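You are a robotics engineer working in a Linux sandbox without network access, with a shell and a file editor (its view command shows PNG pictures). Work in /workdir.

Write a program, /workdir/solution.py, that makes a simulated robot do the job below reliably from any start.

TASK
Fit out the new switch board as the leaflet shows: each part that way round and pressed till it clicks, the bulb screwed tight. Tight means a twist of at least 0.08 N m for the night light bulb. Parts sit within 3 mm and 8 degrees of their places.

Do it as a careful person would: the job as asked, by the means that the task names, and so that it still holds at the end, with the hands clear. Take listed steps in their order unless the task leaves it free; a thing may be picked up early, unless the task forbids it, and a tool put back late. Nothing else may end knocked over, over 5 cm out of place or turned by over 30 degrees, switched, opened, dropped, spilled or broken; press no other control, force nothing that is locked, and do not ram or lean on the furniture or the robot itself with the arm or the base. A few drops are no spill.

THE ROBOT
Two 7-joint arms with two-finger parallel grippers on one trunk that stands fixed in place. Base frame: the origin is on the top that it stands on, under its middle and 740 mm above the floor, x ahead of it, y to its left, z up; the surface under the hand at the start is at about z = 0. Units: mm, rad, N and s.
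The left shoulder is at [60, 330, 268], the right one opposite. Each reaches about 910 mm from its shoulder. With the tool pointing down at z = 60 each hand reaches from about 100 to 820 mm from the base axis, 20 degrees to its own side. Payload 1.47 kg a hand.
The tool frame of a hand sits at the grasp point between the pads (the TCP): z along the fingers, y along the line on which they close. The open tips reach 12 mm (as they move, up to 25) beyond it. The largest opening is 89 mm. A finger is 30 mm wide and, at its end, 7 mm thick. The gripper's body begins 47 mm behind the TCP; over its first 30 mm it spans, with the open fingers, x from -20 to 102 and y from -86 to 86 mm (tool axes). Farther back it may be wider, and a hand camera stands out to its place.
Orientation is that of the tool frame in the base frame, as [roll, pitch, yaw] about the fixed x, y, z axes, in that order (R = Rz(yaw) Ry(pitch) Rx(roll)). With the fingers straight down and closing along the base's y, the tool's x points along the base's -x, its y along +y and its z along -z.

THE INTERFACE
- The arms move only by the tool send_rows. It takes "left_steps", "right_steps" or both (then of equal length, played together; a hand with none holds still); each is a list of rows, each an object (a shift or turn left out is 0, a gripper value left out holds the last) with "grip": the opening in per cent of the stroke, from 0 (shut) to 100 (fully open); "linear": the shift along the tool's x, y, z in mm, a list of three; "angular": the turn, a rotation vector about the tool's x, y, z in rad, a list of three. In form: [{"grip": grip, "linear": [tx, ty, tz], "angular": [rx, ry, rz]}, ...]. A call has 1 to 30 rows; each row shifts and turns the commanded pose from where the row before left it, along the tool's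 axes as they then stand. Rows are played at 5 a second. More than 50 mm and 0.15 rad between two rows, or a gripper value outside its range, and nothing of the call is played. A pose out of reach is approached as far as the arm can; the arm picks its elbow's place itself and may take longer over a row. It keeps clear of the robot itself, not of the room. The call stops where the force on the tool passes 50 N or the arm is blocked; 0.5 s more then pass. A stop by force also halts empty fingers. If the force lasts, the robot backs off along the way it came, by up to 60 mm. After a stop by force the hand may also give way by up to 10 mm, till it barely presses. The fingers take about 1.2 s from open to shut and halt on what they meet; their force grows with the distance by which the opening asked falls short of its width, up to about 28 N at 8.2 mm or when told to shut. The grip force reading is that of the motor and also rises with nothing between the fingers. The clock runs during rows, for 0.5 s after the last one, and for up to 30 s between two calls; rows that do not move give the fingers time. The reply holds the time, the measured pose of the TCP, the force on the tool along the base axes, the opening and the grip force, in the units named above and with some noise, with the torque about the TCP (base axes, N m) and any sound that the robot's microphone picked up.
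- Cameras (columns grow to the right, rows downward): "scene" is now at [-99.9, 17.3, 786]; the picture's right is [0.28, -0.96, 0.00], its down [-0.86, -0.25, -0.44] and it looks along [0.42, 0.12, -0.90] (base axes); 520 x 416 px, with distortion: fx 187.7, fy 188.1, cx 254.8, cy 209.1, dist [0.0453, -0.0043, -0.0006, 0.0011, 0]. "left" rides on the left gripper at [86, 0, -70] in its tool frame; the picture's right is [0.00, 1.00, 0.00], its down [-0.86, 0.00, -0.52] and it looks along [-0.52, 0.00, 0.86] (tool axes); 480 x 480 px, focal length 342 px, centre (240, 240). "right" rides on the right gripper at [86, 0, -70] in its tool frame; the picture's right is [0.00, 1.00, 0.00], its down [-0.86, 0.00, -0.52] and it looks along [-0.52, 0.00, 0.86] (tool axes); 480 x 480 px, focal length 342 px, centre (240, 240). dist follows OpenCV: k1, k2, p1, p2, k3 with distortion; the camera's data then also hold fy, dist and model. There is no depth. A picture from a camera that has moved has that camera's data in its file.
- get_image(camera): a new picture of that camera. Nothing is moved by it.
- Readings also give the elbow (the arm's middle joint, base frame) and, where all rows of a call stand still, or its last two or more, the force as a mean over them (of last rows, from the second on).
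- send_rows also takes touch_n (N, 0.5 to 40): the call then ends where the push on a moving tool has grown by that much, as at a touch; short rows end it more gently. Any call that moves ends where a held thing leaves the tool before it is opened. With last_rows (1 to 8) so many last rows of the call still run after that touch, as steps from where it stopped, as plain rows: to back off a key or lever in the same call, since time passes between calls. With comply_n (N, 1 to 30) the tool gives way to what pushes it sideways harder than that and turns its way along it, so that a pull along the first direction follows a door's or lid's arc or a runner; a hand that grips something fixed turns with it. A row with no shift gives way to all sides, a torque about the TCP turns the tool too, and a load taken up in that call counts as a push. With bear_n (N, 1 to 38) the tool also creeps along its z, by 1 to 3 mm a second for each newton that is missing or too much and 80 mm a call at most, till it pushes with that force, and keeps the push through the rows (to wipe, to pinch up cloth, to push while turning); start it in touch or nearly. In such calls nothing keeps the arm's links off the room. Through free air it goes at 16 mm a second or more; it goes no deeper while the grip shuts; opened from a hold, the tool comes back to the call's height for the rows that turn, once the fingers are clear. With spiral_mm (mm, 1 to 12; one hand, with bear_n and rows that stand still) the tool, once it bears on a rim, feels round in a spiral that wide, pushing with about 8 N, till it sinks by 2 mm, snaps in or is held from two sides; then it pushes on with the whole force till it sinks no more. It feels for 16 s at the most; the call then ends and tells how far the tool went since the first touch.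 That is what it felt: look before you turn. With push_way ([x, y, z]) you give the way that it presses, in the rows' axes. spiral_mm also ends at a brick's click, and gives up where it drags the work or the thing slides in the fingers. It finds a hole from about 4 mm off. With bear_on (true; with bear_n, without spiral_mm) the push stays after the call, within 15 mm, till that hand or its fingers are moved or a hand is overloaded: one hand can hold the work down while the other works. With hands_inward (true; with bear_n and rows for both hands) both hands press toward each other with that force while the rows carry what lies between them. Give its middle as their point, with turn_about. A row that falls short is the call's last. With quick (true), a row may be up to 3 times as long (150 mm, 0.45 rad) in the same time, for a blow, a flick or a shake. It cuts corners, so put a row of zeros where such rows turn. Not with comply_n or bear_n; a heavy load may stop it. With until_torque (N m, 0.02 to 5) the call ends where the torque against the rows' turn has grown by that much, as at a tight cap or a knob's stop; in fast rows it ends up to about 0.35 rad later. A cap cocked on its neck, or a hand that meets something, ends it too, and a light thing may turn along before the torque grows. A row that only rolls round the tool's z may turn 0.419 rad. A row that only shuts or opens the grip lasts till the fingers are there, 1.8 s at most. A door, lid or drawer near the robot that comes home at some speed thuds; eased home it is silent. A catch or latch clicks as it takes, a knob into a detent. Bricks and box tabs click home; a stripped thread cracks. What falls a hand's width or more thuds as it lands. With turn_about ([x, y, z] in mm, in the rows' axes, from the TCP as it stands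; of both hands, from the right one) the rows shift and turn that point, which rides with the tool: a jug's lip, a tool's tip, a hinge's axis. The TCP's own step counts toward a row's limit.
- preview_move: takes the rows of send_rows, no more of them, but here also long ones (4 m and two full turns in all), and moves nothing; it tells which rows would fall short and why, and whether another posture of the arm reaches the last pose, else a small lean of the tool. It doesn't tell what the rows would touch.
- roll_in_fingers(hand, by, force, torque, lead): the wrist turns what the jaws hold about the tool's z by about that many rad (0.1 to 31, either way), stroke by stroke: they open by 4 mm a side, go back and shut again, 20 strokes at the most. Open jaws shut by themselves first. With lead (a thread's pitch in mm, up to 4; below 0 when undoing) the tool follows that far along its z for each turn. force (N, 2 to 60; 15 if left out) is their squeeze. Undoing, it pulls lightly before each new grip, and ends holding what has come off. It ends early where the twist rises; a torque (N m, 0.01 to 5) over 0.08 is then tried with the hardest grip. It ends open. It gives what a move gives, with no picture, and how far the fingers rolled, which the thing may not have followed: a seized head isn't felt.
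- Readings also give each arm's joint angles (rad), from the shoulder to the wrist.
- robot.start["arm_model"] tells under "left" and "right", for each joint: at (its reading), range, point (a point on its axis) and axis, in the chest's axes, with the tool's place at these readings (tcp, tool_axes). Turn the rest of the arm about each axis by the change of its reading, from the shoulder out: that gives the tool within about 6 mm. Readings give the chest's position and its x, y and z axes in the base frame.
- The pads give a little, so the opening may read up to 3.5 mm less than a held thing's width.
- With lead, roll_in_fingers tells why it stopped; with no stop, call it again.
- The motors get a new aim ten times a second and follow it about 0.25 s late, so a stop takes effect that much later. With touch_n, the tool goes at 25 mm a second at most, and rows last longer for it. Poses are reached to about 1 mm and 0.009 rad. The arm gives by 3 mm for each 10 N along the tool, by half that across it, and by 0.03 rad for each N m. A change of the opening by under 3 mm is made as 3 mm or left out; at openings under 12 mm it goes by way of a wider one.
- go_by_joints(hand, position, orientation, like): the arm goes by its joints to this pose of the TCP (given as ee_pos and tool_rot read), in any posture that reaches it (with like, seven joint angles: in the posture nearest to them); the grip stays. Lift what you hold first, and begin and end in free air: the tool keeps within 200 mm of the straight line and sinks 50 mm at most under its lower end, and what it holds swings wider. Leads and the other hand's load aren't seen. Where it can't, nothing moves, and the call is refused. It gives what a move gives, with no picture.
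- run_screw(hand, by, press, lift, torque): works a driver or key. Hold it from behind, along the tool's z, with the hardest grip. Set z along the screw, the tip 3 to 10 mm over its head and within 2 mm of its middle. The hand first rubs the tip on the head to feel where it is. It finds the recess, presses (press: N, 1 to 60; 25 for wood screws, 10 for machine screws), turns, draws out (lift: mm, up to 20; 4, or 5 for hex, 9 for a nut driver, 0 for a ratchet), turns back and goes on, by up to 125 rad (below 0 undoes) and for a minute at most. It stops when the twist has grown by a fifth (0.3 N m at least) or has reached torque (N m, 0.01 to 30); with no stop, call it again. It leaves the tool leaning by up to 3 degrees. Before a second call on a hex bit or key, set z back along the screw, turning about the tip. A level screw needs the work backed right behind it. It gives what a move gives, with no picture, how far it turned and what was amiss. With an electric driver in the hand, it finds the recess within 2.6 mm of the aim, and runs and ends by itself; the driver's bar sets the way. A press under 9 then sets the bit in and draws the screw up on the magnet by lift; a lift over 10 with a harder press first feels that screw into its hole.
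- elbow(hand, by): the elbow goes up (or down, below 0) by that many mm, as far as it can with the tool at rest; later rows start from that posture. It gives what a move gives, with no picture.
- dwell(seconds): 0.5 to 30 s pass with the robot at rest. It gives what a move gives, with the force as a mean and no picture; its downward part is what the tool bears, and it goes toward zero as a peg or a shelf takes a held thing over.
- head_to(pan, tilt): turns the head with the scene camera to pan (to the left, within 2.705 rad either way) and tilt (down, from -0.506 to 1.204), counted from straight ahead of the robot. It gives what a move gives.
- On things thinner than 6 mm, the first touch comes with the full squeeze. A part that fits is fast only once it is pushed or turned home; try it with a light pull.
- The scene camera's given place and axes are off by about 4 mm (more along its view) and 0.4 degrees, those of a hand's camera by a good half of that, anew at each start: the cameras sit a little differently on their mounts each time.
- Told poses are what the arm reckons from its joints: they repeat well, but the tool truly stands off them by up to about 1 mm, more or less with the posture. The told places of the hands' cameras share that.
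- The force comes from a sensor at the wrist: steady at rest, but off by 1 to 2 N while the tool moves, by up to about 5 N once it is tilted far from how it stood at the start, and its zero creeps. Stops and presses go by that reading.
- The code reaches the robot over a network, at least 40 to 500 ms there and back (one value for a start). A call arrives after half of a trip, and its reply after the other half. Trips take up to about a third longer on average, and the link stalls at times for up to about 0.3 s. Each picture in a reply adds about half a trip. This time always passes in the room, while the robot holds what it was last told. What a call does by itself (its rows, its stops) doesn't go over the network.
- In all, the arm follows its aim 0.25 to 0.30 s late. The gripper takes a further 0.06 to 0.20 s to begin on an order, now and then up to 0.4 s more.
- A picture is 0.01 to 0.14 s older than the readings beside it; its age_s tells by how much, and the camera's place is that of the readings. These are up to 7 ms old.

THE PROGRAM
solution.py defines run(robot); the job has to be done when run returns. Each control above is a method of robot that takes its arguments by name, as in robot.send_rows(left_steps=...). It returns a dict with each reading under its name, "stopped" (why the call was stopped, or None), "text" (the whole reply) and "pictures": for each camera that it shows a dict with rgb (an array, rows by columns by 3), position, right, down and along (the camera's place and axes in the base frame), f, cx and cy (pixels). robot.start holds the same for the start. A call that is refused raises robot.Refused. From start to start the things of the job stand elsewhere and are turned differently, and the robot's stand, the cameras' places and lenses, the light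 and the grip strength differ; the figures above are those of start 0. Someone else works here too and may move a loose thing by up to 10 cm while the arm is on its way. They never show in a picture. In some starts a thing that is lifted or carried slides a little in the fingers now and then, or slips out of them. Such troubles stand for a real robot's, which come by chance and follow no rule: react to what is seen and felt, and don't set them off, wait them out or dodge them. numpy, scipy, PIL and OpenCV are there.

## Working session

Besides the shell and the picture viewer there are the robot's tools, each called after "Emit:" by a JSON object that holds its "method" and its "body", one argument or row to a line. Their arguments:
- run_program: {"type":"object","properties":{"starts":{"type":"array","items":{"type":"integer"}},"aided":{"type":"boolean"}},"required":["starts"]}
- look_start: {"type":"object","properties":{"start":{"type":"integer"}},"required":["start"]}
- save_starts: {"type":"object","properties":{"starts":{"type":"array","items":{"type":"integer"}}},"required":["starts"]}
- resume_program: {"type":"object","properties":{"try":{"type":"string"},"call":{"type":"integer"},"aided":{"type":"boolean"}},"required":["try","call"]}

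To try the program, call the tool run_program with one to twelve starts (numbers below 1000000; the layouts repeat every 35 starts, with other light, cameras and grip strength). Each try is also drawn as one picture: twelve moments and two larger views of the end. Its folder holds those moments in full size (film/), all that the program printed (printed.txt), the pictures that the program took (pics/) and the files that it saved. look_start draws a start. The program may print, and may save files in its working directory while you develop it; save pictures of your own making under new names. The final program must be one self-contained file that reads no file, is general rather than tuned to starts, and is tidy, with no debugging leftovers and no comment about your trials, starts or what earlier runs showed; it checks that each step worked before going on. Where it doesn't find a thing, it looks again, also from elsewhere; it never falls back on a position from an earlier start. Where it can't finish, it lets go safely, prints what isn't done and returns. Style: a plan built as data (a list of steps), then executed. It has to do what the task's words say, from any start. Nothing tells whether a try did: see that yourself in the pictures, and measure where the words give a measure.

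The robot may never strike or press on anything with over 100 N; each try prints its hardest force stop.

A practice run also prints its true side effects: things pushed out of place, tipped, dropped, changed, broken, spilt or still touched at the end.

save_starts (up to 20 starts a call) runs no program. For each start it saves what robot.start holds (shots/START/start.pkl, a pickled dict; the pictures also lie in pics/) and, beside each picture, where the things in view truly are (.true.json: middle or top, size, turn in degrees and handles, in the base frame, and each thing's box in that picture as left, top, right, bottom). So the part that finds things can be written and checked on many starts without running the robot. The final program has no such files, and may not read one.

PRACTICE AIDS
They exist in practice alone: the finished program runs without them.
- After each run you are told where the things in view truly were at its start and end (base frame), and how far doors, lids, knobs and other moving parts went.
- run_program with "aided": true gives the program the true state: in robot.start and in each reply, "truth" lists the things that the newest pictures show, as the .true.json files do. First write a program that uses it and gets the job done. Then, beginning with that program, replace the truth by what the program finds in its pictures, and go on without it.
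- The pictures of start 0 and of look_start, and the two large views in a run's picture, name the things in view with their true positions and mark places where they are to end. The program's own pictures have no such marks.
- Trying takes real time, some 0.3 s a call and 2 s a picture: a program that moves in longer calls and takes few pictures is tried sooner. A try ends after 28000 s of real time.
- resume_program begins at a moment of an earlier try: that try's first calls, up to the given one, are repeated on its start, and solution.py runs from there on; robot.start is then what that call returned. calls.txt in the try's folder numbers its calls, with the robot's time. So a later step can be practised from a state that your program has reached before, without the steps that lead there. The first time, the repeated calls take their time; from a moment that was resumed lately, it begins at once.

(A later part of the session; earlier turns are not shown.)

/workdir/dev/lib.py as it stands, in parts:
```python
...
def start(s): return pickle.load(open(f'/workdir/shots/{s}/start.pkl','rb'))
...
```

```bash
cd /workdir && cat dev/lib.py dev/base0.py dev/t5.py dev/kin0.py dev/util.py dev/mont.py; cat solution.py
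```

```text
import glob as _g, pickle, json, time, os, sys
for _f in sorted(_g.glob('/workdir/src/*.py')):
    exec(compile(open(_f).read(), _f, 'exec'))
sys.path.insert(0,'/workdir/dev')
from util import load, save, tile, plane, rect
np.set_printoptions(precision=2, suppress=True, linewidth=170)
def overlay(view, things, sc=2, crop=None, size=None, gamma=1.0, label=None, dots=True):
    im=cv2.resize(view.rgb,None,fx=sc,fy=sc,interpolation=cv2.INTER_CUBIC)
    if gamma!=1: im=(255*(im/255.)**gamma).astype(np.uint8)
    for t in things:
        P,a,w=edge_samples(view,t.kind.shape,t.pose,[o for o in things if o is not t])
        if dots:
          for u in (view.pixels(P)+.5)*sc-.5:
            if abs(u).max()<1e4: cv2.circle(im,tuple((u*16).astype(int)),12,(0,255,0),-1,cv2.LINE_AA,4)
        if crop is None:
            u=(view.pixels(t.middle)*sc)
            if abs(u).max()<1e4: cv2.putText(im,t.kind.name[:6]+t.kind.name[-2:]+' %.2f'%t.match,tuple(u.astype(int)+[10,-15]),0,.45,(255,255,0),1)
    if crop is not None:
        c=(view.pixels(crop)+.5)*sc
        im=cv2.getRectSubPix(im,(size,size),tuple(map(float,np.round(c)+.5)))
    if label:
        for k,l in enumerate(str(label).split('\n')): cv2.putText(im,l,(3,14+15*k),0,.45,(255,255,0),1)
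    return im
def mkview(d, corr=np.zeros(6)):
    v=View(d,told_camera(d)@nudge(corr))
    if 'dist' not in d:
        tool=v.told@inverse(axes(np.array([-.857,0,-.516]),[-.516,0,.857],(86,0,-70)))
        v.screens=[Thing(fingers(88.8),tool)]
    G=v.ground_map(0); bench=v.free&(np.hypot(G[...,0]-330,G[...,1])<520)&~v.cover(v.screens,3)
    v.sort_colours(bench,np.median(v.log[bench] if bench.sum()>1000 else v.log.reshape(-1,3),0))
    return v
def yaw_of(T): return math.degrees(math.atan2(T[1,0],T[0,0]))
STARTS=[s for s in range(35) if s!=23]
def start(s): return pickle.load(open(f'/workdir/shots/{s}/start.pkl','rb'))
def truth(s): return json.load(open(f'/workdir/shots/{s}/pics/000_scene.true.json'))['things']
import time, math, pickle
import numpy as np, cv2
from scipy.spatial.transform import Rotation as Rot

CAM_T = np.array([86., 0, -70])
CAM_R = np.array([[0, 1, 0], [-0.857, 0, -0.516], [-0.516, 0, 0.857]]).T
def unit(v):
    v = np.asarray(v, float); return v/np.linalg.norm(v)
def rz(a):
    return Rot.from_rotvec([0,0,a]).as_matrix()
class Bot:
    def __init__(s, robot):
        s.r = robot; s.last = robot.start
    def pose(s, h):
        return np.array(s.last[h+'_ee_pos'], float), Rot.from_euler('xyz', s.last[h+'_tool_rot']).as_matrix()
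    def rows(s, p0, R0, p1, R1, step=40., turn=0.13):
        rv = Rot.from_matrix(R0.T@R1).as_rotvec()
        n = max(1, int(math.ceil(max(np.linalg.norm(p1-p0)/step, np.linalg.norm(rv)/turn))))
        out = []; R = R0
        for i in range(n):
            out.append({'linear': list(map(float, R.T@(p1-p0)/n)), 'angular': list(map(float, rv/n))})
            R = R@Rot.from_rotvec(rv/n).as_matrix()
        return out
    def send(s, h, rows, **kw):
        for i in range(0, len(rows), 30):
            s.last = s.r.send_rows(**{h+'_steps': rows[i:i+30]}, **kw)
            if s.last['stopped']:
                print('STOP', s.last['stopped']); break
        return s.last
    def move(s, h, p, R=None, step=40., turn=0.13, **kw):
        p0, R0 = s.pose(h)
        if R is None: R = R0
        r = s.send(h, s.rows(p0, R0, np.array(p, float), R, step, turn), **kw)
        p1, R1 = s.pose(h)
        print('move', h, np.round(p), 'err', np.round(p1-p, 1), np.round(Rot.from_matrix(R.T@R1).as_rotvec(), 3), r[h+'_joint angles'], r['time_s'])
        return r
    def grip(s, h, g):
        return s.send(h, [{'grip': g}])
    def pic(s, h):
        r = s.r.get_image(camera=h)
        return r
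def look_pose(target, along, dist, up):
    """tool pose so that the camera looks at target; picture's down is toward -up"""
    z = unit(along); y = -np.array(up, float); y = unit(y - z*(y@z)); x = np.cross(y, z)
    Rc = np.array([x, y, z]).T
    U, _, Vt = np.linalg.svd(Rc@CAM_R.T); R = U@Vt
    return np.array(target) - z*dist - R@CAM_T, R
from lib import *
C=np.array([-1.15,2.3,-2.3,-.0037,-.0031,-.0046])
L=lambda n:mkview(load(f'../runs/005_start0/pics/{n:03d}_left.png'),C)
t=time.time(); vs=[L(n) for n in (7,9,12,14,17,113)]; print('view',(time.time()-t)/6)
B=shift(371.8,193.9,0)@turn(Z*np.radians(-135))
x=adjust(vs,BOARD.shape,lambda x,v:(B@nudge(x[:6]),v.told@nudge(x[6:])),[3,3,.5,.002,.002,.02,3,3,3,.005,.005,.005],COARSE_TO_FINE)
print(x*np.tile([1,1,1,1e3,1e3,1e3],2)); C=x[6:]
ims=[]
for kind,c,ns in ((BREAKER,(405,500),(22,24,27,29,51)),(FUSE,(603,409),(37,39,42,44,85)),(SWITCH,(433,589),(51,54,56,59,24)),(SOCKET,(316,396),(66,68,70,73,7)),(BULB,(574,459),(80,82,85,87,37)),(FAN,(205,65),(109,111,113,116,17)),(KNOB,(274,20),(122,125,127,130,109))):
    vs=[L(n) for n in ns]; t=time.time()
    f=scan(vs[:1],kind.shape,[lying(kind,kind.rests[0],c,a) for a in np.arange(0,6.28,.175)],disc(12,3),3); t1=time.time()
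    cand=[refine(vs[:1],kind.shape,p,FLAT) for s,p in f[:4]]; t2=time.time()
    p=max(cand,key=lambda p:rate(vs[0],kind.shape,p).score)
    p=refine(vs,kind.shape,p,(3,3,1,.01,.01,.1))
    print(kind.name,round(t1-t,3),round(t2-t1,3),carry(p,kind.shape.middle),len(kind.shape.edge),len(kind.shape.planes))
    for v in vs:
        r=rate(v,kind.shape,p); q=refine([v],kind.shape,p,FLAT,reaches=(2,1.5,1.5))
        print('    ',np.round([r.score,r.edges,r.colours,r.shown],2),carry(q,kind.shape.middle)-carry(p,kind.shape.middle),round(np.degrees(gap(p,q)[1]),2))
        th=Thing(kind,p); ims.append(overlay(v,[th],3.8/v.zoom(th.middle)*(1.7 if kind is KNOB else 1),th.middle,280,.7))
save('../v/a.png',tile([ims[5*(k%7)+k//7] for k in range(35)],7))
exec(open('/workdir/src/a_head.py').read())
LINKS = [
    (0, (0, 0, -250), (0, 0, -70), 48),
    (1, (0, 0, 0), (0, 70, 0), 54),
    (2, (0, 75, 0), (0, 75, 105), 52),
    (2, (0, 40, 105), (0, 0, 105), 52),
    (3, (0, 0, 150), (0, 0, 200), 48),
    (3, (20, 0, 240), (52, -10, 293), 52),
    (4, (52, 30, 293), (52, 65, 293), 52),
    (4, (26, 65, 315), (-25, 65, 360), 50),
    (4, (-25, 10, 360), (-25, 0, 410), 50),
    (5, (-25, 0, 450), (-25, 0, 520), 46),
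    (5, (-25, 45, 545), (-25, 60, 635), 42),
    (6, (-25, 0, 635), (-101, 0, 625), 44),
    (6, (-101, 0, 660), (-101, 0, 720), 44),
]
def chain(m, chest):
    T=np.eye(4); pts=[]; ax=[]
    for p,a,q in zip(m['point'],m['axis'],m['at']):
        p=np.array(p)+chest; a=unit(a)
        pts.append(carry(T,p)); ax.append(T[:3,:3]@a)
        T=T@shift(*p)@turn(-a*q)@shift(*-p)
    return np.array(pts),np.array(ax)
def frames(pts,ax,q):
    F=[np.eye(4)]
    for p,a,x in zip(pts,ax,q): F.append(F[-1]@shift(*p)@turn(a*x)@shift(*-p))
    return F
import json, glob, numpy as np, cv2
def load(path):
    d = json.load(open(path[:-4]+'.json'))
    d['rgb'] = cv2.imread(path)[:, :, ::-1].copy()
    for k in ('position','right','down','along'): d[k] = np.array(d[k], float)
    d['path']=path
    return d
def proj(d, P):
    Q = (np.asarray(P, float)-d['position'])@np.array([d['right'], d['down'], d['along']]).T
    x, y = Q[...,0]/Q[...,2], Q[...,1]/Q[...,2]
    if 'dist' in d:
        k1,k2,p1,p2,k3 = d['dist']; r2 = x*x+y*y; s = 1+k1*r2+k2*r2*r2+k3*r2**3
        x, y = x*s+2*p1*x*y+p2*(r2+2*x*x), y*s+p1*(r2+2*y*y)+2*p2*x*y
        x = np.where((r2>5)|(Q[...,2]<0), 1e3, x)
    return np.stack([d['f']*x+d['cx'], d.get('fy', d['f'])*y+d['cy']], -1)
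def rect(d, c, yaw, w, h, s, z, grid=10):
    u = (np.arange(int(w*s))+.5)/s-w/2; v = h/2-(np.arange(int(h*s))+.5)/s
    U, V = np.meshgrid(u, v); ca, sa = np.cos(yaw), np.sin(yaw)
    P = np.stack([c[0]+ca*U-sa*V, c[1]+sa*U+ca*V, np.full_like(U, z)], -1)
    q = (proj(d, P)-0.5).astype(np.float32)
    im = cv2.remap(d['rgb'], q[...,0], q[...,1], cv2.INTER_CUBIC)
    if grid:
        o = im.copy()
        for x in range(-int(w/2/grid)*grid, int(w/2)+1, grid):
            cv2.line(o, (int((x+w/2)*s), 0), (int((x+w/2)*s), im.shape[0]), (0,255,255) if x%(5*grid) else (255,0,0), 1)
        for y in range(-int(h/2/grid)*grid, int(h/2)+1, grid):
            cv2.line(o, (0, int((h/2-y)*s)), (im.shape[1], int((h/2-y)*s)), (0,255,255) if y%(5*grid) else (255,0,0), 1)
        im = cv2.addWeighted(o, .3, im, .7, 0)
    return im
def save(p, im): cv2.imwrite(p, np.ascontiguousarray(im[:, :, ::-1]))
def tile(ims, cols):
    h = max(i.shape[0] for i in ims); w = max(i.shape[1] for i in ims)
    W = np.zeros((h*((len(ims)+cols-1)//cols), w*min(cols, len(ims)), 3), np.uint8)
    for k, i in enumerate(ims): W[h*(k//cols):h*(k//cols)+i.shape[0], w*(k%cols):w*(k%cols)+i.shape[1]] = i
    return W
def plane(d, o, ex, ey, x0, x1, y0, y1, s, grid=10, gamma=1.0):
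    u = x0+(np.arange(int((x1-x0)*s))+.5)/s; v = y1-(np.arange(int((y1-y0)*s))+.5)/s
    U, V = np.meshgrid(u, v)
    P = np.array(o, float)+U[...,None]*np.array(ex, float)+V[...,None]*np.array(ey, float)
    q = (proj(d, P)-0.5).astype(np.float32)
    im = cv2.remap(d['rgb'], q[...,0], q[...,1], cv2.INTER_CUBIC)
    im = (255*(im/255.)**gamma).astype(np.uint8)
    o_ = im.copy()
    for x in range(int(np.ceil(x0/grid))*grid, int(x1)+1, grid):
        cv2.line(o_, (int((x-x0)*s), 0), (int((x-x0)*s), im.shape[0]), (0,255,255) if x%(5*grid) else (255,0,0), 1)
    for y in range(int(np.ceil(y0/grid))*grid, int(y1)+1, grid):
        cv2.line(o_, (0, int((y1-y)*s)), (im.shape[1], int((y1-y)*s)), (0,255,255) if y%(5*grid) else (255,0,0), 1)
    im = cv2.addWeighted(o_, .3, im, .7, 0)
    for x in range(int(np.ceil(x0/grid/5))*grid*5, int(x1)+1, grid*5): cv2.putText(im, str(x), (int((x-x0)*s), 12), 0, .45, (255,255,0), 1)
    for y in range(int(np.ceil(y0/grid/5))*grid*5, int(y1)+1, grid*5): cv2.putText(im, str(y), (0, int((y1-y)*s)), 0, .45, (255,255,0), 1)
    return im
import sys, glob
from PIL import Image, ImageDraw
# usage: mont.py out cols scale rot files...
out, cols, scale, rot = sys.argv[1], int(sys.argv[2]), float(sys.argv[3]), int(sys.argv[4])
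fs = sys.argv[5:]
ims = [Image.open(f).convert('RGB') for f in fs]
ims = [im.rotate(rot).resize((int(im.width*scale), int(im.height*scale)), Image.LANCZOS) for im in ims]
w = max(i.width for i in ims); h = max(i.height for i in ims)
W = Image.new('RGB', (w*min(cols,len(ims)), h*((len(ims)+cols-1)//cols)))
for i, im in enumerate(ims):
    ImageDraw.Draw(im).text((3,3), fs[i].split('/')[-1][:-4], fill=(255,255,0))
    W.paste(im, (w*(i%cols), h*(i//cols)))
W.save(out)
import time, math, pickle
import numpy as np, cv2
from scipy.spatial.transform import Rotation as Rot

CAM_T = np.array([86., 0, -70])
CAM_R = np.array([[0, 1, 0], [-0.857, 0, -0.516], [-0.516, 0, 0.857]]).T
def unit(v):
    v = np.asarray(v, float); return v/np.linalg.norm(v)
def rz(a):
    return Rot.from_rotvec([0,0,a]).as_matrix()
class Bot:
    def __init__(s, robot):
        s.r = robot; s.last = robot.start
    def pose(s, h):
        return np.array(s.last[h+'_ee_pos'], float), Rot.from_euler('xyz', s.last[h+'_tool_rot']).as_matrix()
    def rows(s, p0, R0, p1, R1, step=40., turn=0.13):
        rv = Rot.from_matrix(R0.T@R1).as_rotvec()
        n = max(1, int(math.ceil(max(np.linalg.norm(p1-p0)/step, np.linalg.norm(rv)/turn))))
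        out = []; R = R0
        for i in range(n):
            out.append({'linear': list(map(float, R.T@(p1-p0)/n)), 'angular': list(map(float, rv/n))})
            R = R@Rot.from_rotvec(rv/n).as_matrix()
        return out
    def send(s, h, rows, **kw):
        for i in range(0, len(rows), 30):
            s.last = s.r.send_rows(**{h+'_steps': rows[i:i+30]}, **kw)
            if s.last['stopped']:
                print('STOP', s.last['stopped']); break
        return s.last
    def move(s, h, p, R=None, step=40., turn=0.13, **kw):
        p0, R0 = s.pose(h)
        if R is None: R = R0
        r = s.send(h, s.rows(p0, R0, np.array(p, float), R, step, turn), **kw)
        p1, R1 = s.pose(h)
        print('move', h, np.round(p), 'err', np.round(p1-p, 1), np.round(Rot.from_matrix(R.T@R1).as_rotvec(), 3), r[h+'_joint angles'], r['time_s'])
        return r
    def grip(s, h, g):
        return s.send(h, [{'grip': g}])
    def pic(s, h):
        r = s.r.get_image(camera=h)
        return r
def look_pose(target, along, dist, up):
    """tool pose so that the camera looks at target; picture's down is toward -up"""
    z = unit(along); y = -np.array(up, float); y = unit(y - z*(y@z)); x = np.cross(y, z)
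    Rc = np.array([x, y, z]).T
    U, _, Vt = np.linalg.svd(Rc@CAM_R.T); R = U@Vt
    return np.array(target) - z*dist - R@CAM_T, R
def down(yaw):
    return rz(yaw)@np.diag([-1.,1,-1])
def run(robot):
    b = Bot(robot)
    def go(h,p,R,like=None):
        t=time.time()
        kw = {} if like is None else {'like':like}
        try:
            b.last = robot.go_by_joints(hand=h, position=list(map(float,p)), orientation=list(map(float,Rot.from_matrix(R).as_euler('xyz'))), **kw)
            print('go',h,np.round(p),b.last[h+'_ee_pos'],b.last[h+'_joint angles'],b.last['time_s'],b.last['stopped'],round(time.time()-t,2))
            return True
        except robot.Refused as e:
            print('refused',h,np.round(p),e)
    p, R = b.pose('right')
    b.move('right', p+[0,0,80])
    b.move('right', [300,-100,330], down(math.pi/2))
    # the right hand seen from the left hand
    for yaw in (math.pi/2, 0, -math.pi/2+math.pi*0):
        go('right',[300,-100,330], down(yaw), [0.7,0,0,2,0,1.3,0])
        print(b.last['text'][:150].replace('\n','|'))
        print('RIGHT', b.last['right_ee_pos'], b.last['right_tool_rot'], b.last['right_joint angles'])
        for z,dist in ((420,400),(350,230)):
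            p,R = look_pose([300,-100,z],[0,-1,0],dist,[0,0,-1])
            go('left',p,R,[-1,0,1,2,0,1,1]); b.pic('left')
        b.pic('scene')
    for g in (50,25,0):
        b.grip('right',g); print(b.last['right_width'],b.last['right_grasp_force']); b.pic('left')
    b.grip('right',100)
    go('right',[300,-250,420], down(0), [0.7,0,0,2,0,1.3,0])
    for tgt,al,dist in (([-50,0,150],[-1,-0.1,-0.3],400),([-50,0,150],[-0.6,-0.6,-0.9],350),([-100,0,450],[-1,-0.5,0],450)):
        p,R = look_pose(tgt,al,dist,[0,0,-1])
        if go('left',p,R,[0,0,0,2,0,1,0]): b.pic('left')
    go('left',[100,650,400],down(math.pi/2),[-1.5,0,0,2,0,1.5,2])
    b.pic('scene')
    for tgt,al,dist in (([-100,0,200],[0.25,-1,-0.3],480),([-100,0,500],[0,-1,0],600)):
        p,R = look_pose(tgt,al,dist,[0,0,-1])
        if go('left',p,R,[-2.3,0,0,2,0,1,0]): b.pic('left'); b.pic('scene')
    for g in (63,54,45,27,0):
        b.grip('left',g); print(b.last['left_width'],b.last['left_grasp_force']); b.pic('left')
    try: print(robot.head_to(pan=0,tilt=1)['text'])
    except robot.Refused as e: print(e)
    print(robot.preview_move(left_steps=[{'linear':[0,0,100]},{'linear':[0,0,600]}])['text'])
    print(robot.preview_move(left_steps=[{'linear':[0,0,-10]}]))
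```

```bash
cd /workdir && ls runs/* | head -50; ls runs/004_start0/pics | head -40; head -c 6000 truth.txt; cat shots/0/pics/000_scene.true.json | head -c 3000
```

```text
runs/002_start1:
pics

runs/004_start0:
calls.txt
film
film.png
pics
printed.txt
solution.py

runs/005_start0:
calls.txt
film
film.png
pics
printed.txt
solution.py

runs/006_start24:
calls.txt
film
film.png
pics
printed.txt
solution.py
000_left.json
000_left.png
000_right.json
000_right.png
000_scene.json
000_scene.png
005_left.json
005_left.png
008_left.json
008_left.png
010_left.json
010_left.png
012_left.json
012_left.png
014_left.json
014_left.png
017_left.json
017_left.png
019_left.json
019_left.png
021_left.json
021_left.png
023_left.json
023_left.png
026_left.json
026_left.png
028_left.json
028_left.png
030_left.json
030_left.png
032_left.json
032_left.png
033_scene.json
033_scene.png
== 0 [334.5, 509.9, 359.7] [389.2, 43.6, 285.2] [0.279, 1.117] [0.1, 0.1, 268.0]
   small circuit breaker  [405, 500, 17] [34, 56, 47] 24 90 
   fuse carrier           [796, 228, 10] [20, 48, 34] 7 90 
   fuse carrier           [603, 409, 10] [20, 48, 34] 157 90 
   switch module          [433, 589, 12] [24, 40, 34] 84 90 
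   switch module          [775, 397, 12] [24, 40, 34] 176 90 
   socket module          [316, 396, 15] [46, 40, 30] 49 0 
   fan speed module       [205, 65, 21] [46, 40, 41] -40 0 
   face frame             [59, -123, 8] [226, 56, 15] -142 0 
   fan speed knob         [274, 20, 9] [26, 26, 17] 156 0 
   night light bulb       [574, 459, 12] [24, 24, 56] 66 92 
   switch board leaflet   [519, -115, 133] [420, 193, 265] -130 0 
   parts block            [686, 225, 12] [170, 80, 24] -160 0 
== 1 [386.7, 520.4, 331.9] [463.0, 5.3, 340.4] [0.124, 1.028] [-0.2, -0.1, 267.9]
   small circuit breaker  [712, 334, 17] [34, 56, 47] -154 90 
   fuse carrier           [493, 363, 10] [20, 48, 34] -162 90 
   fuse carrier           [608, 348, 10] [20, 48, 34] -41 90 
   switch module          [416, 466, 12] [24, 40, 34] -155 90 
   switch module          [363, 385, 12] [24, 40, 34] 120 90 
   socket module          [400, 18, 15] [46, 40, 30] -176 0 
   fan speed module       [176, 204, 21] [46, 40, 41] -85 0 
   face frame             [246, -147, 8] [226, 56, 15] 165 0 
   fan speed knob         [134, 113, 9] [26, 26, 17] -105 0 
   night light bulb       [556, 316, 12] [24, 24, 56] -124 92 
   switch board leaflet   [638, 1, 133] [420, 193, 265] -143 0 
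   parts block            [592, 418, 12] [170, 80, 24] -134 0 
== 2 [413.7, 462.2, 284.2] [491.5, 27.0, 290.2] [0.15, 1.087] [-0.0, -0.0, 268.0]
   small circuit breaker  [518, 144, 17] [34, 56, 47] -107 90 
   fuse carrier           [479, 470, 10] [20, 48, 34] -61 90 
   fuse carrier           [654, 261, 10] [20, 48, 34] 58 90 
   switch module          [585, 183, 12] [24, 40, 34] 34 90 
   switch module          [506, 369, 12] [24, 40, 34] 65 90 
   socket module          [76, -162, 15] [46, 40, 30] -92 0 
   fan speed module       [162, 17, 21] [46, 40, 41] 8 0 
   face frame             [268, -36, 8] [226, 56, 15] -154 0 
   fan speed knob         [95, 52, 9] [26, 26, 17] -141 0 
   night light bulb       [422, 400, 12] [24, 24, 56] 76 92 
   switch board leaflet   [626, -6, 133] [420, 193, 265] -128 0 
   parts block            [630, 337, 12] [170, 80, 24] -131 0 
== 3 [416.2, 487.1, 258.2] [493.1, 30.9, 275.5] [0.105, 1.049] [0.0, -0.2, 268.0]
   small circuit breaker  [453, 372, 17] [34, 56, 47] -28 90 
   fuse carrier           [683, 269, 10] [20, 48, 34] 168 90 
   fuse carrier           [553, 152, 10] [20, 48, 34] 5 90 
   switch module          [517, 426, 12] [24, 40, 34] -64 90 
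   switch module          [249, 271, 12] [24, 40, 34] 94 90 
   socket module          [350, 371, 15] [46, 40, 30] -173 0 
   fan speed module       [167, 104, 21] [46, 40, 41] 138 0 
   face frame             [193, -105, 8] [226, 56, 15] 47 0 
   fan speed knob         [425, 16, 9] [26, 26, 17] -101 0 
   night light bulb       [632, 536, 12] [24, 24, 56] 7 92 
   switch board leaflet   [612, -25, 133] [420, 193, 265] -134 0 
   parts block            [622, 325, 12] [170, 80, 24] -135 0 
== 4 [402.1, 498.4, 285.4] [462.9, 13.7, 312.0] [0.216, 1.079] [-0.0, 0.0, 267.9]
   small circuit breaker  [256, 314, 17] [34, 56, 47] -116 90 
   fuse carrier           [477, 192, 27] [20, 48, 34] 30 0 
   fuse carrier           [528, 166, 10] [20, 48, 34] -57 90 
   switch module          [543, 557, 12] [24, 40, 34] -21 90 
   switch module          [581, 496, 12] [24, 40, 34] -93 90 
   socket module          [359, -171, 15] [46, 40, 30] 50 0 
   fan speed module       [176, 156, 21] [46, 40, 41] -89 0 
   face frame             [164, -44, 8] [226, 56, 15] -105 0 
   fan speed knob         [80, 168, 9] [26, 26, 17] -14 0 
   night light bulb       [737, 305, 12] [24, 24, 56] 88 92 
   switch board leaflet   [622, -1, 133] [420, 193, 265] -148 0 
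   parts block            [622, 325, 12] [170, 80, 24] -135 0 
== 5 [442.3, 484.7, 314.7] [455.6, 82.0, 273.5] [0.356, 1.079] [0.1, 0.1, 267.9]
   small circuit breaker  [533, 474, 17] [34, 56, 47] -111 90 
   fuse carrier           [238, 292, 10] [20, 48, 34] 93 90 
   fuse carrier           [571, 234, 10] [20, 48, 34] -21 90 
   switch module          [391, 342, 12] [24, 40, 34] 133 90 
   switch module          [632, 492, 12] [24, 40, 34] -174 90 
   socket module          [479, 167, 15] [46, 40, 30] 105 0 
   fan speed module       [159, 73, 21] [46, 40, 41] 77 0 
   face frame             [157, -72, 8] [226, 56, 15] -135 0 
   fan speed knob         [230, -104, 9] [26, 26, 17] 82 0 
   night light bulb       [334, 405, 12] [24, 24, 56] 91 92 
   switch board leaflet   [508, -71, 133] [420, 193, 265] -129 0 
   parts block            [552, 325, 12] [170, 80, 24] -135 0 
== 6 [390.0, 508.5, 325.9] [383.4, 77.4, 356.0] [0.017, 1.021] [0.0, 0.1, 267.8]
   small circuit breaker  [647, 545, 17] [34, 56, 47] 163 90 
   fuse carrier           [418, 419, 10] [20, 48, 34] -163 90 
   fuse carrier           [716, 397, 10] [20, 48, 34] -105 90 
   switch module          [502, 97, 12] [24, 40, 34] -90 90 
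   switch module          [571, 447, 12] [24, 40, 34] -135 90 
   socket module          [180, 125, 15] [46, 40, 30] -103 0 
   fan speed module       [214, 220, 21] [46, 40, 41] 0 0 
   face frame             [243, -202, 8] [226, 56, 15] 118 0 
   fan speed knob         [453, 29, 9] [26, 26, 17] -143 0 
   night light bulb       [516, 177, 12] [24, 24, 56] 23 92 
   switch board leaflet   [590, -45, 133] [420, 193, 265] -139 0 
   parts block            [622, 325, 12] [170, 80, 24] -135 0 
== 7 [384.7, 461.2, 331.8] [462.3, -22.3, 323.6] [-0.066, 1.201] [0.2, 0.0, 267.9]
   small circuit breaker  [175, 322, 17] [34, 56, 47] -5 90 
   fuse carrier           [595, 285, 10] [20, 48, 34] -151 90 
   fuse carrier           [386{"time_s": 0.0, "things": [{"name": "small circuit breaker", "centre": [405.0, 500.0, 17.0], "size": [34.0, 56.0, 47.0], "yaw": 24.0, "tilt": 90, "foot_top_z": [0.0, 34.0], "box": [184, 161, 198, 172]}, {"name": "fuse carrier", "centre": [796.0, 228.0, 10.0], "size": [20.0, 48.0, 34.0], "yaw": 7.0, "tilt": 90, "foot_top_z": [0.0, 20.0], "box": [259, 120, 268, 125]}, {"name": "fuse carrier", "centre": [603.0, 409.0, 10.0], "size": [20.0, 48.0, 34.0], "yaw": 157.0, "tilt": 90, "foot_top_z": [0.0, 20.0], "box": [217, 138, 226, 147]}, {"name": "switch module", "centre": [433.0, 589.0, 12.0], "size": [24.0, 40.0, 34.0], "yaw": 84.0, "tilt": 90, "foot_top_z": [0.0, 24.0], "box": [174, 153, 183, 163]}, {"name": "switch module", "centre": [775.0, 397.0, 12.0], "size": [24.0, 40.0, 34.0], "yaw": 176.0, "tilt": 90, "foot_top_z": [0.0, 24.0], "box": [230, 116, 238, 124]}, {"name": "socket module", "centre": [316.0, 396.0, 15.0], "size": [46.0, 40.0, 30.0], "yaw": 49.0, "tilt": 0, "foot_top_z": [0.0, 30.0], "box": [200, 178, 210, 190]}, {"name": "fan speed module",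 "centre": [205.0, 65.0, 21.0], "size": [46.0, 40.0, 41.0], "yaw": -40.0, "tilt": 0, "foot_top_z": [0.0, 41.0], "box": [258, 216, 272, 231]}, {"name": "face frame", "centre": [59.0, -123.0, 8.0], "size": [226.0, 56.0, 15.0], "yaw": -142.0, "tilt": 0, "foot_top_z": [0.0, 15.0], "box": [282, 241, 323, 303]}, {"name": "fan speed knob", "centre": [274.0, 20.0, 9.0], "size": [26.0, 26.0, 17.0], "yaw": 156.0, "tilt": 0, "foot_top_z": [0.0, 17.0], "box": [275, 210, 281, 216]}, {"name": "night light bulb", "centre": [574.0, 459.0, 12.0], "size": [24.0, 24.0, 56.0], "yaw": 66.0, "tilt": 92, "foot_top_z": [-3.0, 27.0], "box": [207, 140, 214, 148]}, {"name": "switch board leaflet", "centre": [519.0, -115.0, 133.0], "size": [420.0, 193.0, 265.0], "yaw": -130.0, "tilt": 0, "foot_top_z": [0.0, 265.0], "box": [275, 107, 396, 219]}, {"name": "parts block", "centre": [686.0, 225.0, 12.0], "size": [170.0, 80.0, 24.0], "yaw": -160.0, "tilt": 0, "foot_top_z": [0.0, 24.0], "box": [250, 124, 267, 152]}]}
```

View /workdir/start0/pics/000_scene.png

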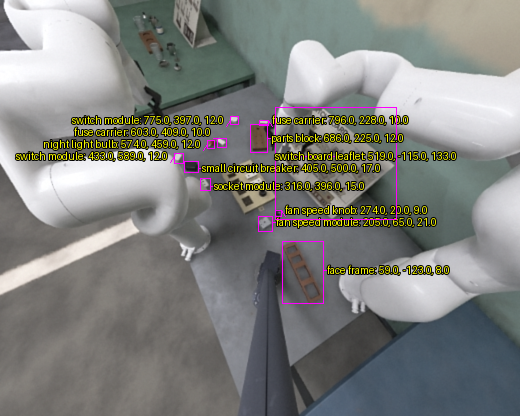

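```bash
cd /workdir && python dev/mont.py v/a.png 3 1.0 180 runs/004_start0/pics/{005,010,014,019,023}_left.png runs/005_start0/pics/007_left.png
```

```text
(no output)
```

View /workdir/v/a.png

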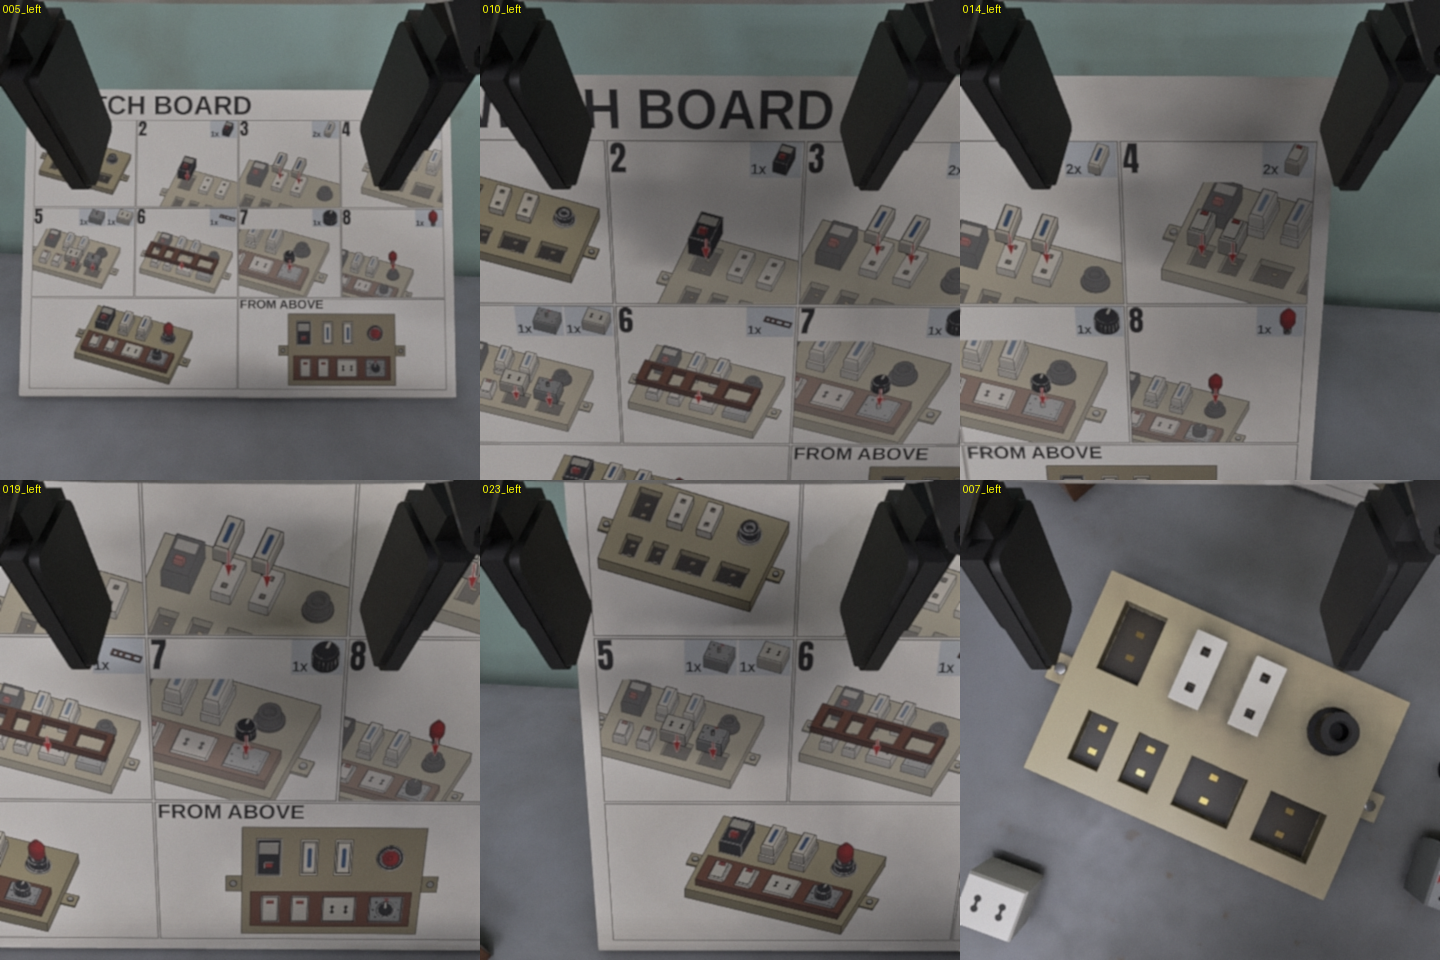

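```bash
cd /workdir/dev && python - <<'E'
from lib import *
s=start(0)
for k,v in s.items():
    if k not in('pictures','text'): print(k,':',v)
print(s['text'])
print({k:(v if k!='rgb' else v.shape) for k,v in s['pictures']['left'].items()})
print({k:(v if k!='rgb' else v.shape) for k,v in s['pictures']['scene'].items()})
E
cat ../runs/006_start24/printed.txt | head -60; cat t2.py
```

```text
stopped : None
time_s : 0.0
left_ee_pos : [334.5, 509.9, 359.7]
left_tool_rot : [-3.141, 0.0, 3.142]
left_force : [0.0, 0.0, 0.0]
left_wrist_torque : [0.0, 0.0, 0.0]
left_width : 88.7
left_grasp_force : 0.0
left_joint angles : [-0.956, -0.525, 0.272, 2.129, 0.134, 1.522, 2.416]
left_elbow : [11.9, 237.9, 546.9]
right_ee_pos : [389.2, 43.6, 285.2]
right_tool_rot : [-3.141, 0.0, -3.142]
right_force : [0.0, 0.0, 0.0]
right_wrist_torque : [0.0, 0.0, 0.0]
right_width : 88.7
right_grasp_force : 0.0
right_joint angles : [0.744, 0.065, 0.108, 1.799, -0.007, 1.278, -2.288]
right_elbow : [108.9, -278.1, 556.7]
chest position : [0.1, 0.1, 268.0]
chest axes : [[1.0, 0.0, 0.0], [0.0, 1.0, 0.0], [0.0, 0.0, 1.0]]
head pan, tilt : [0.279, 1.117]
arm_model : {'left': {'at': [-0.95574, -0.525, 0.2721, 2.12983, 0.13474, 1.52175, 2.41623], 'range': [[-3.05433, 3.05433], [-2.02458, 2.05949], [-3.05433, 3.05433], [-0.05236, 3.15905], [-3.05433, 3.05433], [-1.65806, 3.10669], [-3.05433, 3.05433]], 'point': [[60.0, 330.0, 0.0], [60.0, 330.0, 0.0], [-24.7, 210.1, 253.6], [12.0, 237.7, 278.9], [277.7, 459.4, 338.6], [277.7, 459.4, 338.6], [334.5, 509.8, 241.6]], 'axis': [[0.0, 0.0, -1.0], [-0.8168, 0.5769, 0.0], [0.2892, 0.4094, -0.8653], [-0.6525, 0.7457, 0.1347], [-0.7472, -0.6628, 0.0496], [-0.6636, 0.7481, 0.0005], [0.0008, 0.0, 1.0]], 'slides': [False, False, False, False, False, False, False], 'tcp':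 [334.4, 509.8, 91.8], 'tool_axes': [[-1.0, -0.0003, 0.0008], [-0.0003, 1.0, 0.0], [-0.0008, 0.0, -1.0]]}, 'right': {'at': [0.74351, 0.06528, 0.10838, 1.79961, -0.00733, 1.27688, -2.28778], 'range': [[-3.05433, 3.05433], [-2.02458, 2.05949], [-3.05433, 3.05433], [-0.05236, 3.15905], [-3.05433, 3.05433], [-1.65806, 3.10669], [-3.05433, 3.05433]], 'point': [[60.0, -330.0, 0.0], [60.0, -330.0, 0.0], [74.1, -317.1, 292.4], [108.6, -277.6, 289.0], [339.2, -14.0, 264.0], [339.2, -14.0, 264.0], [389.1, 43.3, 167.0]], 'axis': [[0.0, 0.0, 1.0], [-0.6768, 0.7361, 0.0], [0.048, 0.0442, 0.9979], [-0.7523, 0.6588, 0.0071], [0.629, 0.7215, -0.2895], [-0.7537, 0.6572, 0.0001], [0.0001, 0.0003, -1.0]], 'slides': [False, False, False, False, False, False, False], 'tcp': [389.1, 43.4, 17.2], 'tool_axes': [[-1.0, 0.0001, -0.0001], [0.0001, 1.0, 0.0003], [0.0001, 0.0003, -1.0]]}}
time_s: 0.0
left_ee_pos: [334.5, 509.9, 359.7]
left_tool_rot: [-3.141, 0.0, 3.142]
left_force: [0.0, 0.0, 0.0]
left_wrist_torque: [0.0, 0.0, 0.0]
left_width: 88.7
left_grasp_force: 0.0
left_joint angles: [-0.956, -0.525, 0.272, 2.129, 0.134, 1.522, 2.416]
left_elbow: [11.9, 237.9, 546.9]
right_ee_pos: [389.2, 43.6, 285.2]
right_tool_rot: [-3.141, 0.0, -3.142]
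right_force: [0.0, 0.0, 0.0]
right_wrist_torque: [0.0, 0.0, 0.0]
right_width: 88.7
right_grasp_force: 0.0
right_joint angles: [0.744, 0.065, 0.108, 1.799, -0.007, 1.278, -2.288]
right_elbow: [108.9, -278.1, 556.7]
chest position: [0.1, 0.1, 268.0]
chest axes: [[1.0, 0.0, 0.0], [0.0, 1.0, 0.0], [0.0, 0.0, 1.0]]
head pan, tilt: [0.279, 1.117]
{'position': array([248.1, 510.2, 429. ]), 'right': array([-0.,  1.,  0.]), 'down': array([0.86, 0.  , 0.52]), 'along': array([ 0.52,  0.  , -0.86]), 'f': 341.8, 'cx': 240.0, 'cy': 240.0, 'age_s': 0.029, 'rgb': (480, 480, 3)}
{'position': array([-99.9,  17.3, 786. ]), 'right': array([ 0.28, -0.96,  0.  ]), 'down': array([-0.86, -0.25, -0.44]), 'along': array([ 0.42,  0.12, -0.9 ]), 'f': 187.7, 'cx': 254.8, 'cy': 209.1, 'fy': 188.1, 'dist': array([ 0.05, -0.  , -0.  ,  0.  ,  0.  ]), 'model': 'radial', 'age_s': 0.037, 'rgb': (416, 520, 3)}
move right [462.   9. 414.] err [ 0.3 -0.2  0.1] [-0.001  0.    -0.001] [0.525, 0.243, 0.222, 1.206, -0.052, 1.696, -2.409] 1.2
move right [ 300 -100  330] err [-0.6  0.1  0.1] [ 0.004  0.004 -0.001] [-0.38, 1.536, 2.457, 2.068, -1.007, 2.302, -2.789] 6.5
go right [ 300 -100  330] [300.2, -100.3, 330.0] [-0.766, -1.115, 0.833, 2.135, 0.761, 1.854, 1.515] 12.2 None 4.11
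time_s: 12.2|left_ee_pos: [451.3, 483.4, 338.1]|left_tool_rot: [-3.14, 0.002, -3.138]|left_force: [0.0, 0.1, -0.1]|left_wrist_torque: [-0.02, -0.01, 0
RIGHT [300.2, -100.3, 330.0] [3.138, -0.002, -1.574] [-0.766, -1.115, 0.833, 2.135, 0.761, 1.854, 1.515]
go left [300. 196. 458.] [299.8, 195.4, 457.8] [-0.398, -0.756, 0.002, 2.318, 0.998, 1.913, 1.37] 14.6 None 1.76
go left [300.  26. 388.] [300.4, 26.0, 387.6] [0.175, -0.775, 0.208, 2.548, 1.216, 1.215, 1.536] 16.6 None 1.26
go right [ 300 -100  330] [300.2, -100.0, 329.6] [1.052, -0.513, -0.22, 2.215, -0.106, 1.429, -2.271] 22.4 None 3.77
time_s: 22.4|left_ee_pos: [300.4, 25.9, 387.6]|left_tool_rot: [-3.14, 1.03, 1.571]|left_force: [0.4, 0.6, -0.2]|left_wrist_torque: [-0.06, 0.04, -0.07
RIGHT [300.2, -100.0, 329.6] [-3.142, -0.002, -3.14] [1.052, -0.513, -0.22, 2.215, -0.106, 1.429, -2.271]
go left [300. 196. 458.] [300.2, 196.3, 457.3] [-0.414, -0.756, 0.007, 2.318, 1.0, 1.92, 1.356] 24.1 None 1.44
go left [300.  26. 388.] [300.4, 25.4, 387.7] [0.175, -0.775, 0.209, 2.545, 1.215, 1.216, 1.536] 26.2 None 1.34
go right [ 300 -100  330] [300.6, -100.1, 329.8] [1.134, -0.524, -0.281, 2.213, -0.14, 1.435, -0.663] 29.6 None 2.0
time_s: 29.6|left_ee_pos: [300.4, 25.4, 387.6]|left_tool_rot: [3.142, 1.028, 1.569]|left_force: [0.2, 0.3, -0.2]|left_wrist_torque: [-0.04, 0.02, -0.0
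RIGHT [300.6, -100.1, 329.8] [-3.14, 0.0, 1.571] [1.134, -0.524, -0.281, 2.213, -0.14, 1.435, -0.663]
go left [300. 196. 458.] [300.1, 195.9, 457.2] [-0.419, -0.756, 0.012, 2.316, 1.002, 1.922, 1.361] 31.3 None 1.26
go left [300.  26. 388.] [299.9, 25.0, 388.1] [0.175, -0.775, 0.209, 2.545, 1.213, 1.216, 1.539] 33.4 None 1.34
44.9 0.1
22.1 0.0
0.0 22.9
go right [ 300 -250  420] [299.9, -250.1, 419.5] [1.478, -0.934, -0.522, 2.033, -0.44, 1.937, -2.164] 44.5 None 1.86
go left [221.  27. 271.] [221.5, 26.9, 270.2] [0.372, -0.096, 0.323, 2.093, 0.534, 1.696, 0.698] 46.5 None 1.5
go left [ 50. 100. 355.] [49.4, 99.6, 353.8] [0.038, -1.337, 0.461, 2.346, 0.744, 2.119, 1.306] 49.1 None 1.85
go left [209. 155. 488.] [209.3, 154.5, 487.1] [0.937, -0.443, -0.585, 1.908, 0.674, 2.194, 1.182] 51.5 None 1.62
go left [100 650 400] [99.5, 650.2, 399.3] [-2.087, -0.559, 0.428, 2.0, 0.22, 1.658, 3.014] 56.2 None 3.03
go left [-185.  340.  341.] [-184.9, 339.3, 340.9] [-2.325, -0.468, -0.183, 2.231, -0.552, 1.965, -0.707] 61.5 None 3.35
go left [-100.  496.  538.] [-99.8, 495.6, 538.1] [-2.03, -0.019, 0.159, 1.368, -0.656, 2.712, -0.777] 64.1 None 1.38
55.9 0.1
48.0 0.0
40.0 0.1
24.0 0.0
0.0 22.2
no such method
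left hand would fall short: row 2 (row 2: the arm would meet the robot's body; short by 111.0 mm and 0.0 rad; no clear posture reaches the last pose from here; it does with the tool turned by [0.192, -0.087, 0.157] rad about the base axes)
{'stopped': None, 'text': 'every row is in reach', 'every row is in reach': '', 'truth': [{'name': 'small circuit breaker', 'centre': [587.0, 176.0, 17.0], 'size': [34.0, 56.0, 47.0], 'yaw': -134.0, 'tilt': 90, 'foot_top_z': [0.0, 34.0]}, {'name': 'fuse carrier', 'centre': [515.0, 126.0, 10.0], 'size': [20.0, 48.0, 34.0], 'yaw': -147.0, 'tilt': 90, 'foot_top_z': [0.0, 20.0]}, {'name': 'fuse carrier', 'centre': [425.0, 28.0, 10.0], 'size': [20.0, 48.0, 34.0], 'yaw': -144.0, 'tilt': 90, 'foot_top_z': [0.0, 20.0]}, {'name': 'switch module', 'centre': [704.0, 181.0, 12.0], 'size': [24.0, 40.0, 34.0], 'yaw': 129.0, 'tilt': 90, 'foot_top_z': [0.0, 24.0]}, {'name': 'switch module', 'centre': [738.0, 503.0, 12.0], 'size': [24.0, 40.0, 34.0], 'yaw': 81.0, 'tilt': 90, 'foot_top_z': [0.0, 24.0]}, {'name': 'socket module', 'centre': [183.0, 269.0, 15.0], 'size': [46.0, 40.0, 30.0], 'yaw': 83.0, 'tilt': 0, 'foot_top_z': [0.0, 30.0]}, {'name': 'fan speed module', 'centre': [338.0, -22.0, 21.0], 'size': [46.0, 40.0, 41.0], 'yaw': 30.0, 'tilt': 0, 'foot_top_z': [0.0, 41.0]}, {'name': 'face frame', 'centre': [146.0, -131.0, 8.0], 'size': [226.0, 56.0, 15.0], 'yaw': -130.0, 'tilt': 0, 'foot_top_z': [0.0, 15.0]}, {'name': 'switch board leaflet', 'centre': [539.0, -107.0, 133.0], 'size': [420.0, 193.0, 265.0], 'yaw': -131.0, 'tilt': 0, 'foot_top_z': [0.0, 265.0]}], 'pictures': {}}
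from util import *
from kin0 import *
import pickle
cols=[(255,0,0),(0,200,0),(0,0,255),(255,0,255),(0,200,200),(255,128,0),(120,0,200)]
def draw(d,st,qs,sc,crop=None):
    im=cv2.resize(d['rgb'],None,fx=sc,fy=sc,interpolation=cv2.INTER_CUBIC)
    for h,q in qs.items():
        pts,ax=chain(st['arm_model'][h],np.array([0,0,268.])); F=frames(pts,ax,q)
        for k in range(7):
            m=np.zeros(im.shape[:2],np.uint8)
            for j,a,b,r in LINKS:
                if j!=k: continue
                for t in np.linspace(0,1,8):
                    c=carry(F[j],pts[0]+(np.array(a)*(1-t)+np.array(b)*t)*[1,ax[0][2],1])
                    v=unit(c-d['position']); e1=unit(np.cross(v,[.1,.2,1])); e2=np.cross(v,e1)
                    th=np.linspace(0,6.28,24)[:,None]
                    cv2.fillPoly(m,[(proj(d,c+r*(np.cos(th)*e1+np.sin(th)*e2))*sc).astype(np.int32)],1)
            cv2.drawContours(im,cv2.findContours(m,cv2.RETR_LIST,cv2.CHAIN_APPROX_NONE)[0],-1,cols[k],1)
    if crop: im=im[int(crop[1]*sc):int(crop[3]*sc),int(crop[0]*sc):int(crop[2]*sc)]
    return im
st=pickle.load(open('../shots/24/start.pkl','rb'))
L=lambda n:load(f'../runs/006_start24/pics/{n:03d}_left.png')
ims=[draw(L(7),st,{'right':[-0.766, -1.115, 0.833, 2.135, 0.761, 1.854, 1.515]},1.3)[::-1,::-1],
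draw(L(14),st,{'right':[1.052, -0.513, -0.22, 2.215, -0.106, 1.429, -2.271]},1.3)[::-1,::-1],
draw(st['pictures']['scene'],st,{h:st[h+'_joint angles'] for h in ('left','right')},4,(200,90,360,245))]
for s in (2,8,33):
    st=pickle.load(open(f'../shots/{s}/start.pkl','rb'))
    ims.append(draw(st['pictures']['scene'],st,{h:st[h+'_joint angles'] for h in ('left','right')},1.23))
save('../v/a.png',tile(ims,3))
```

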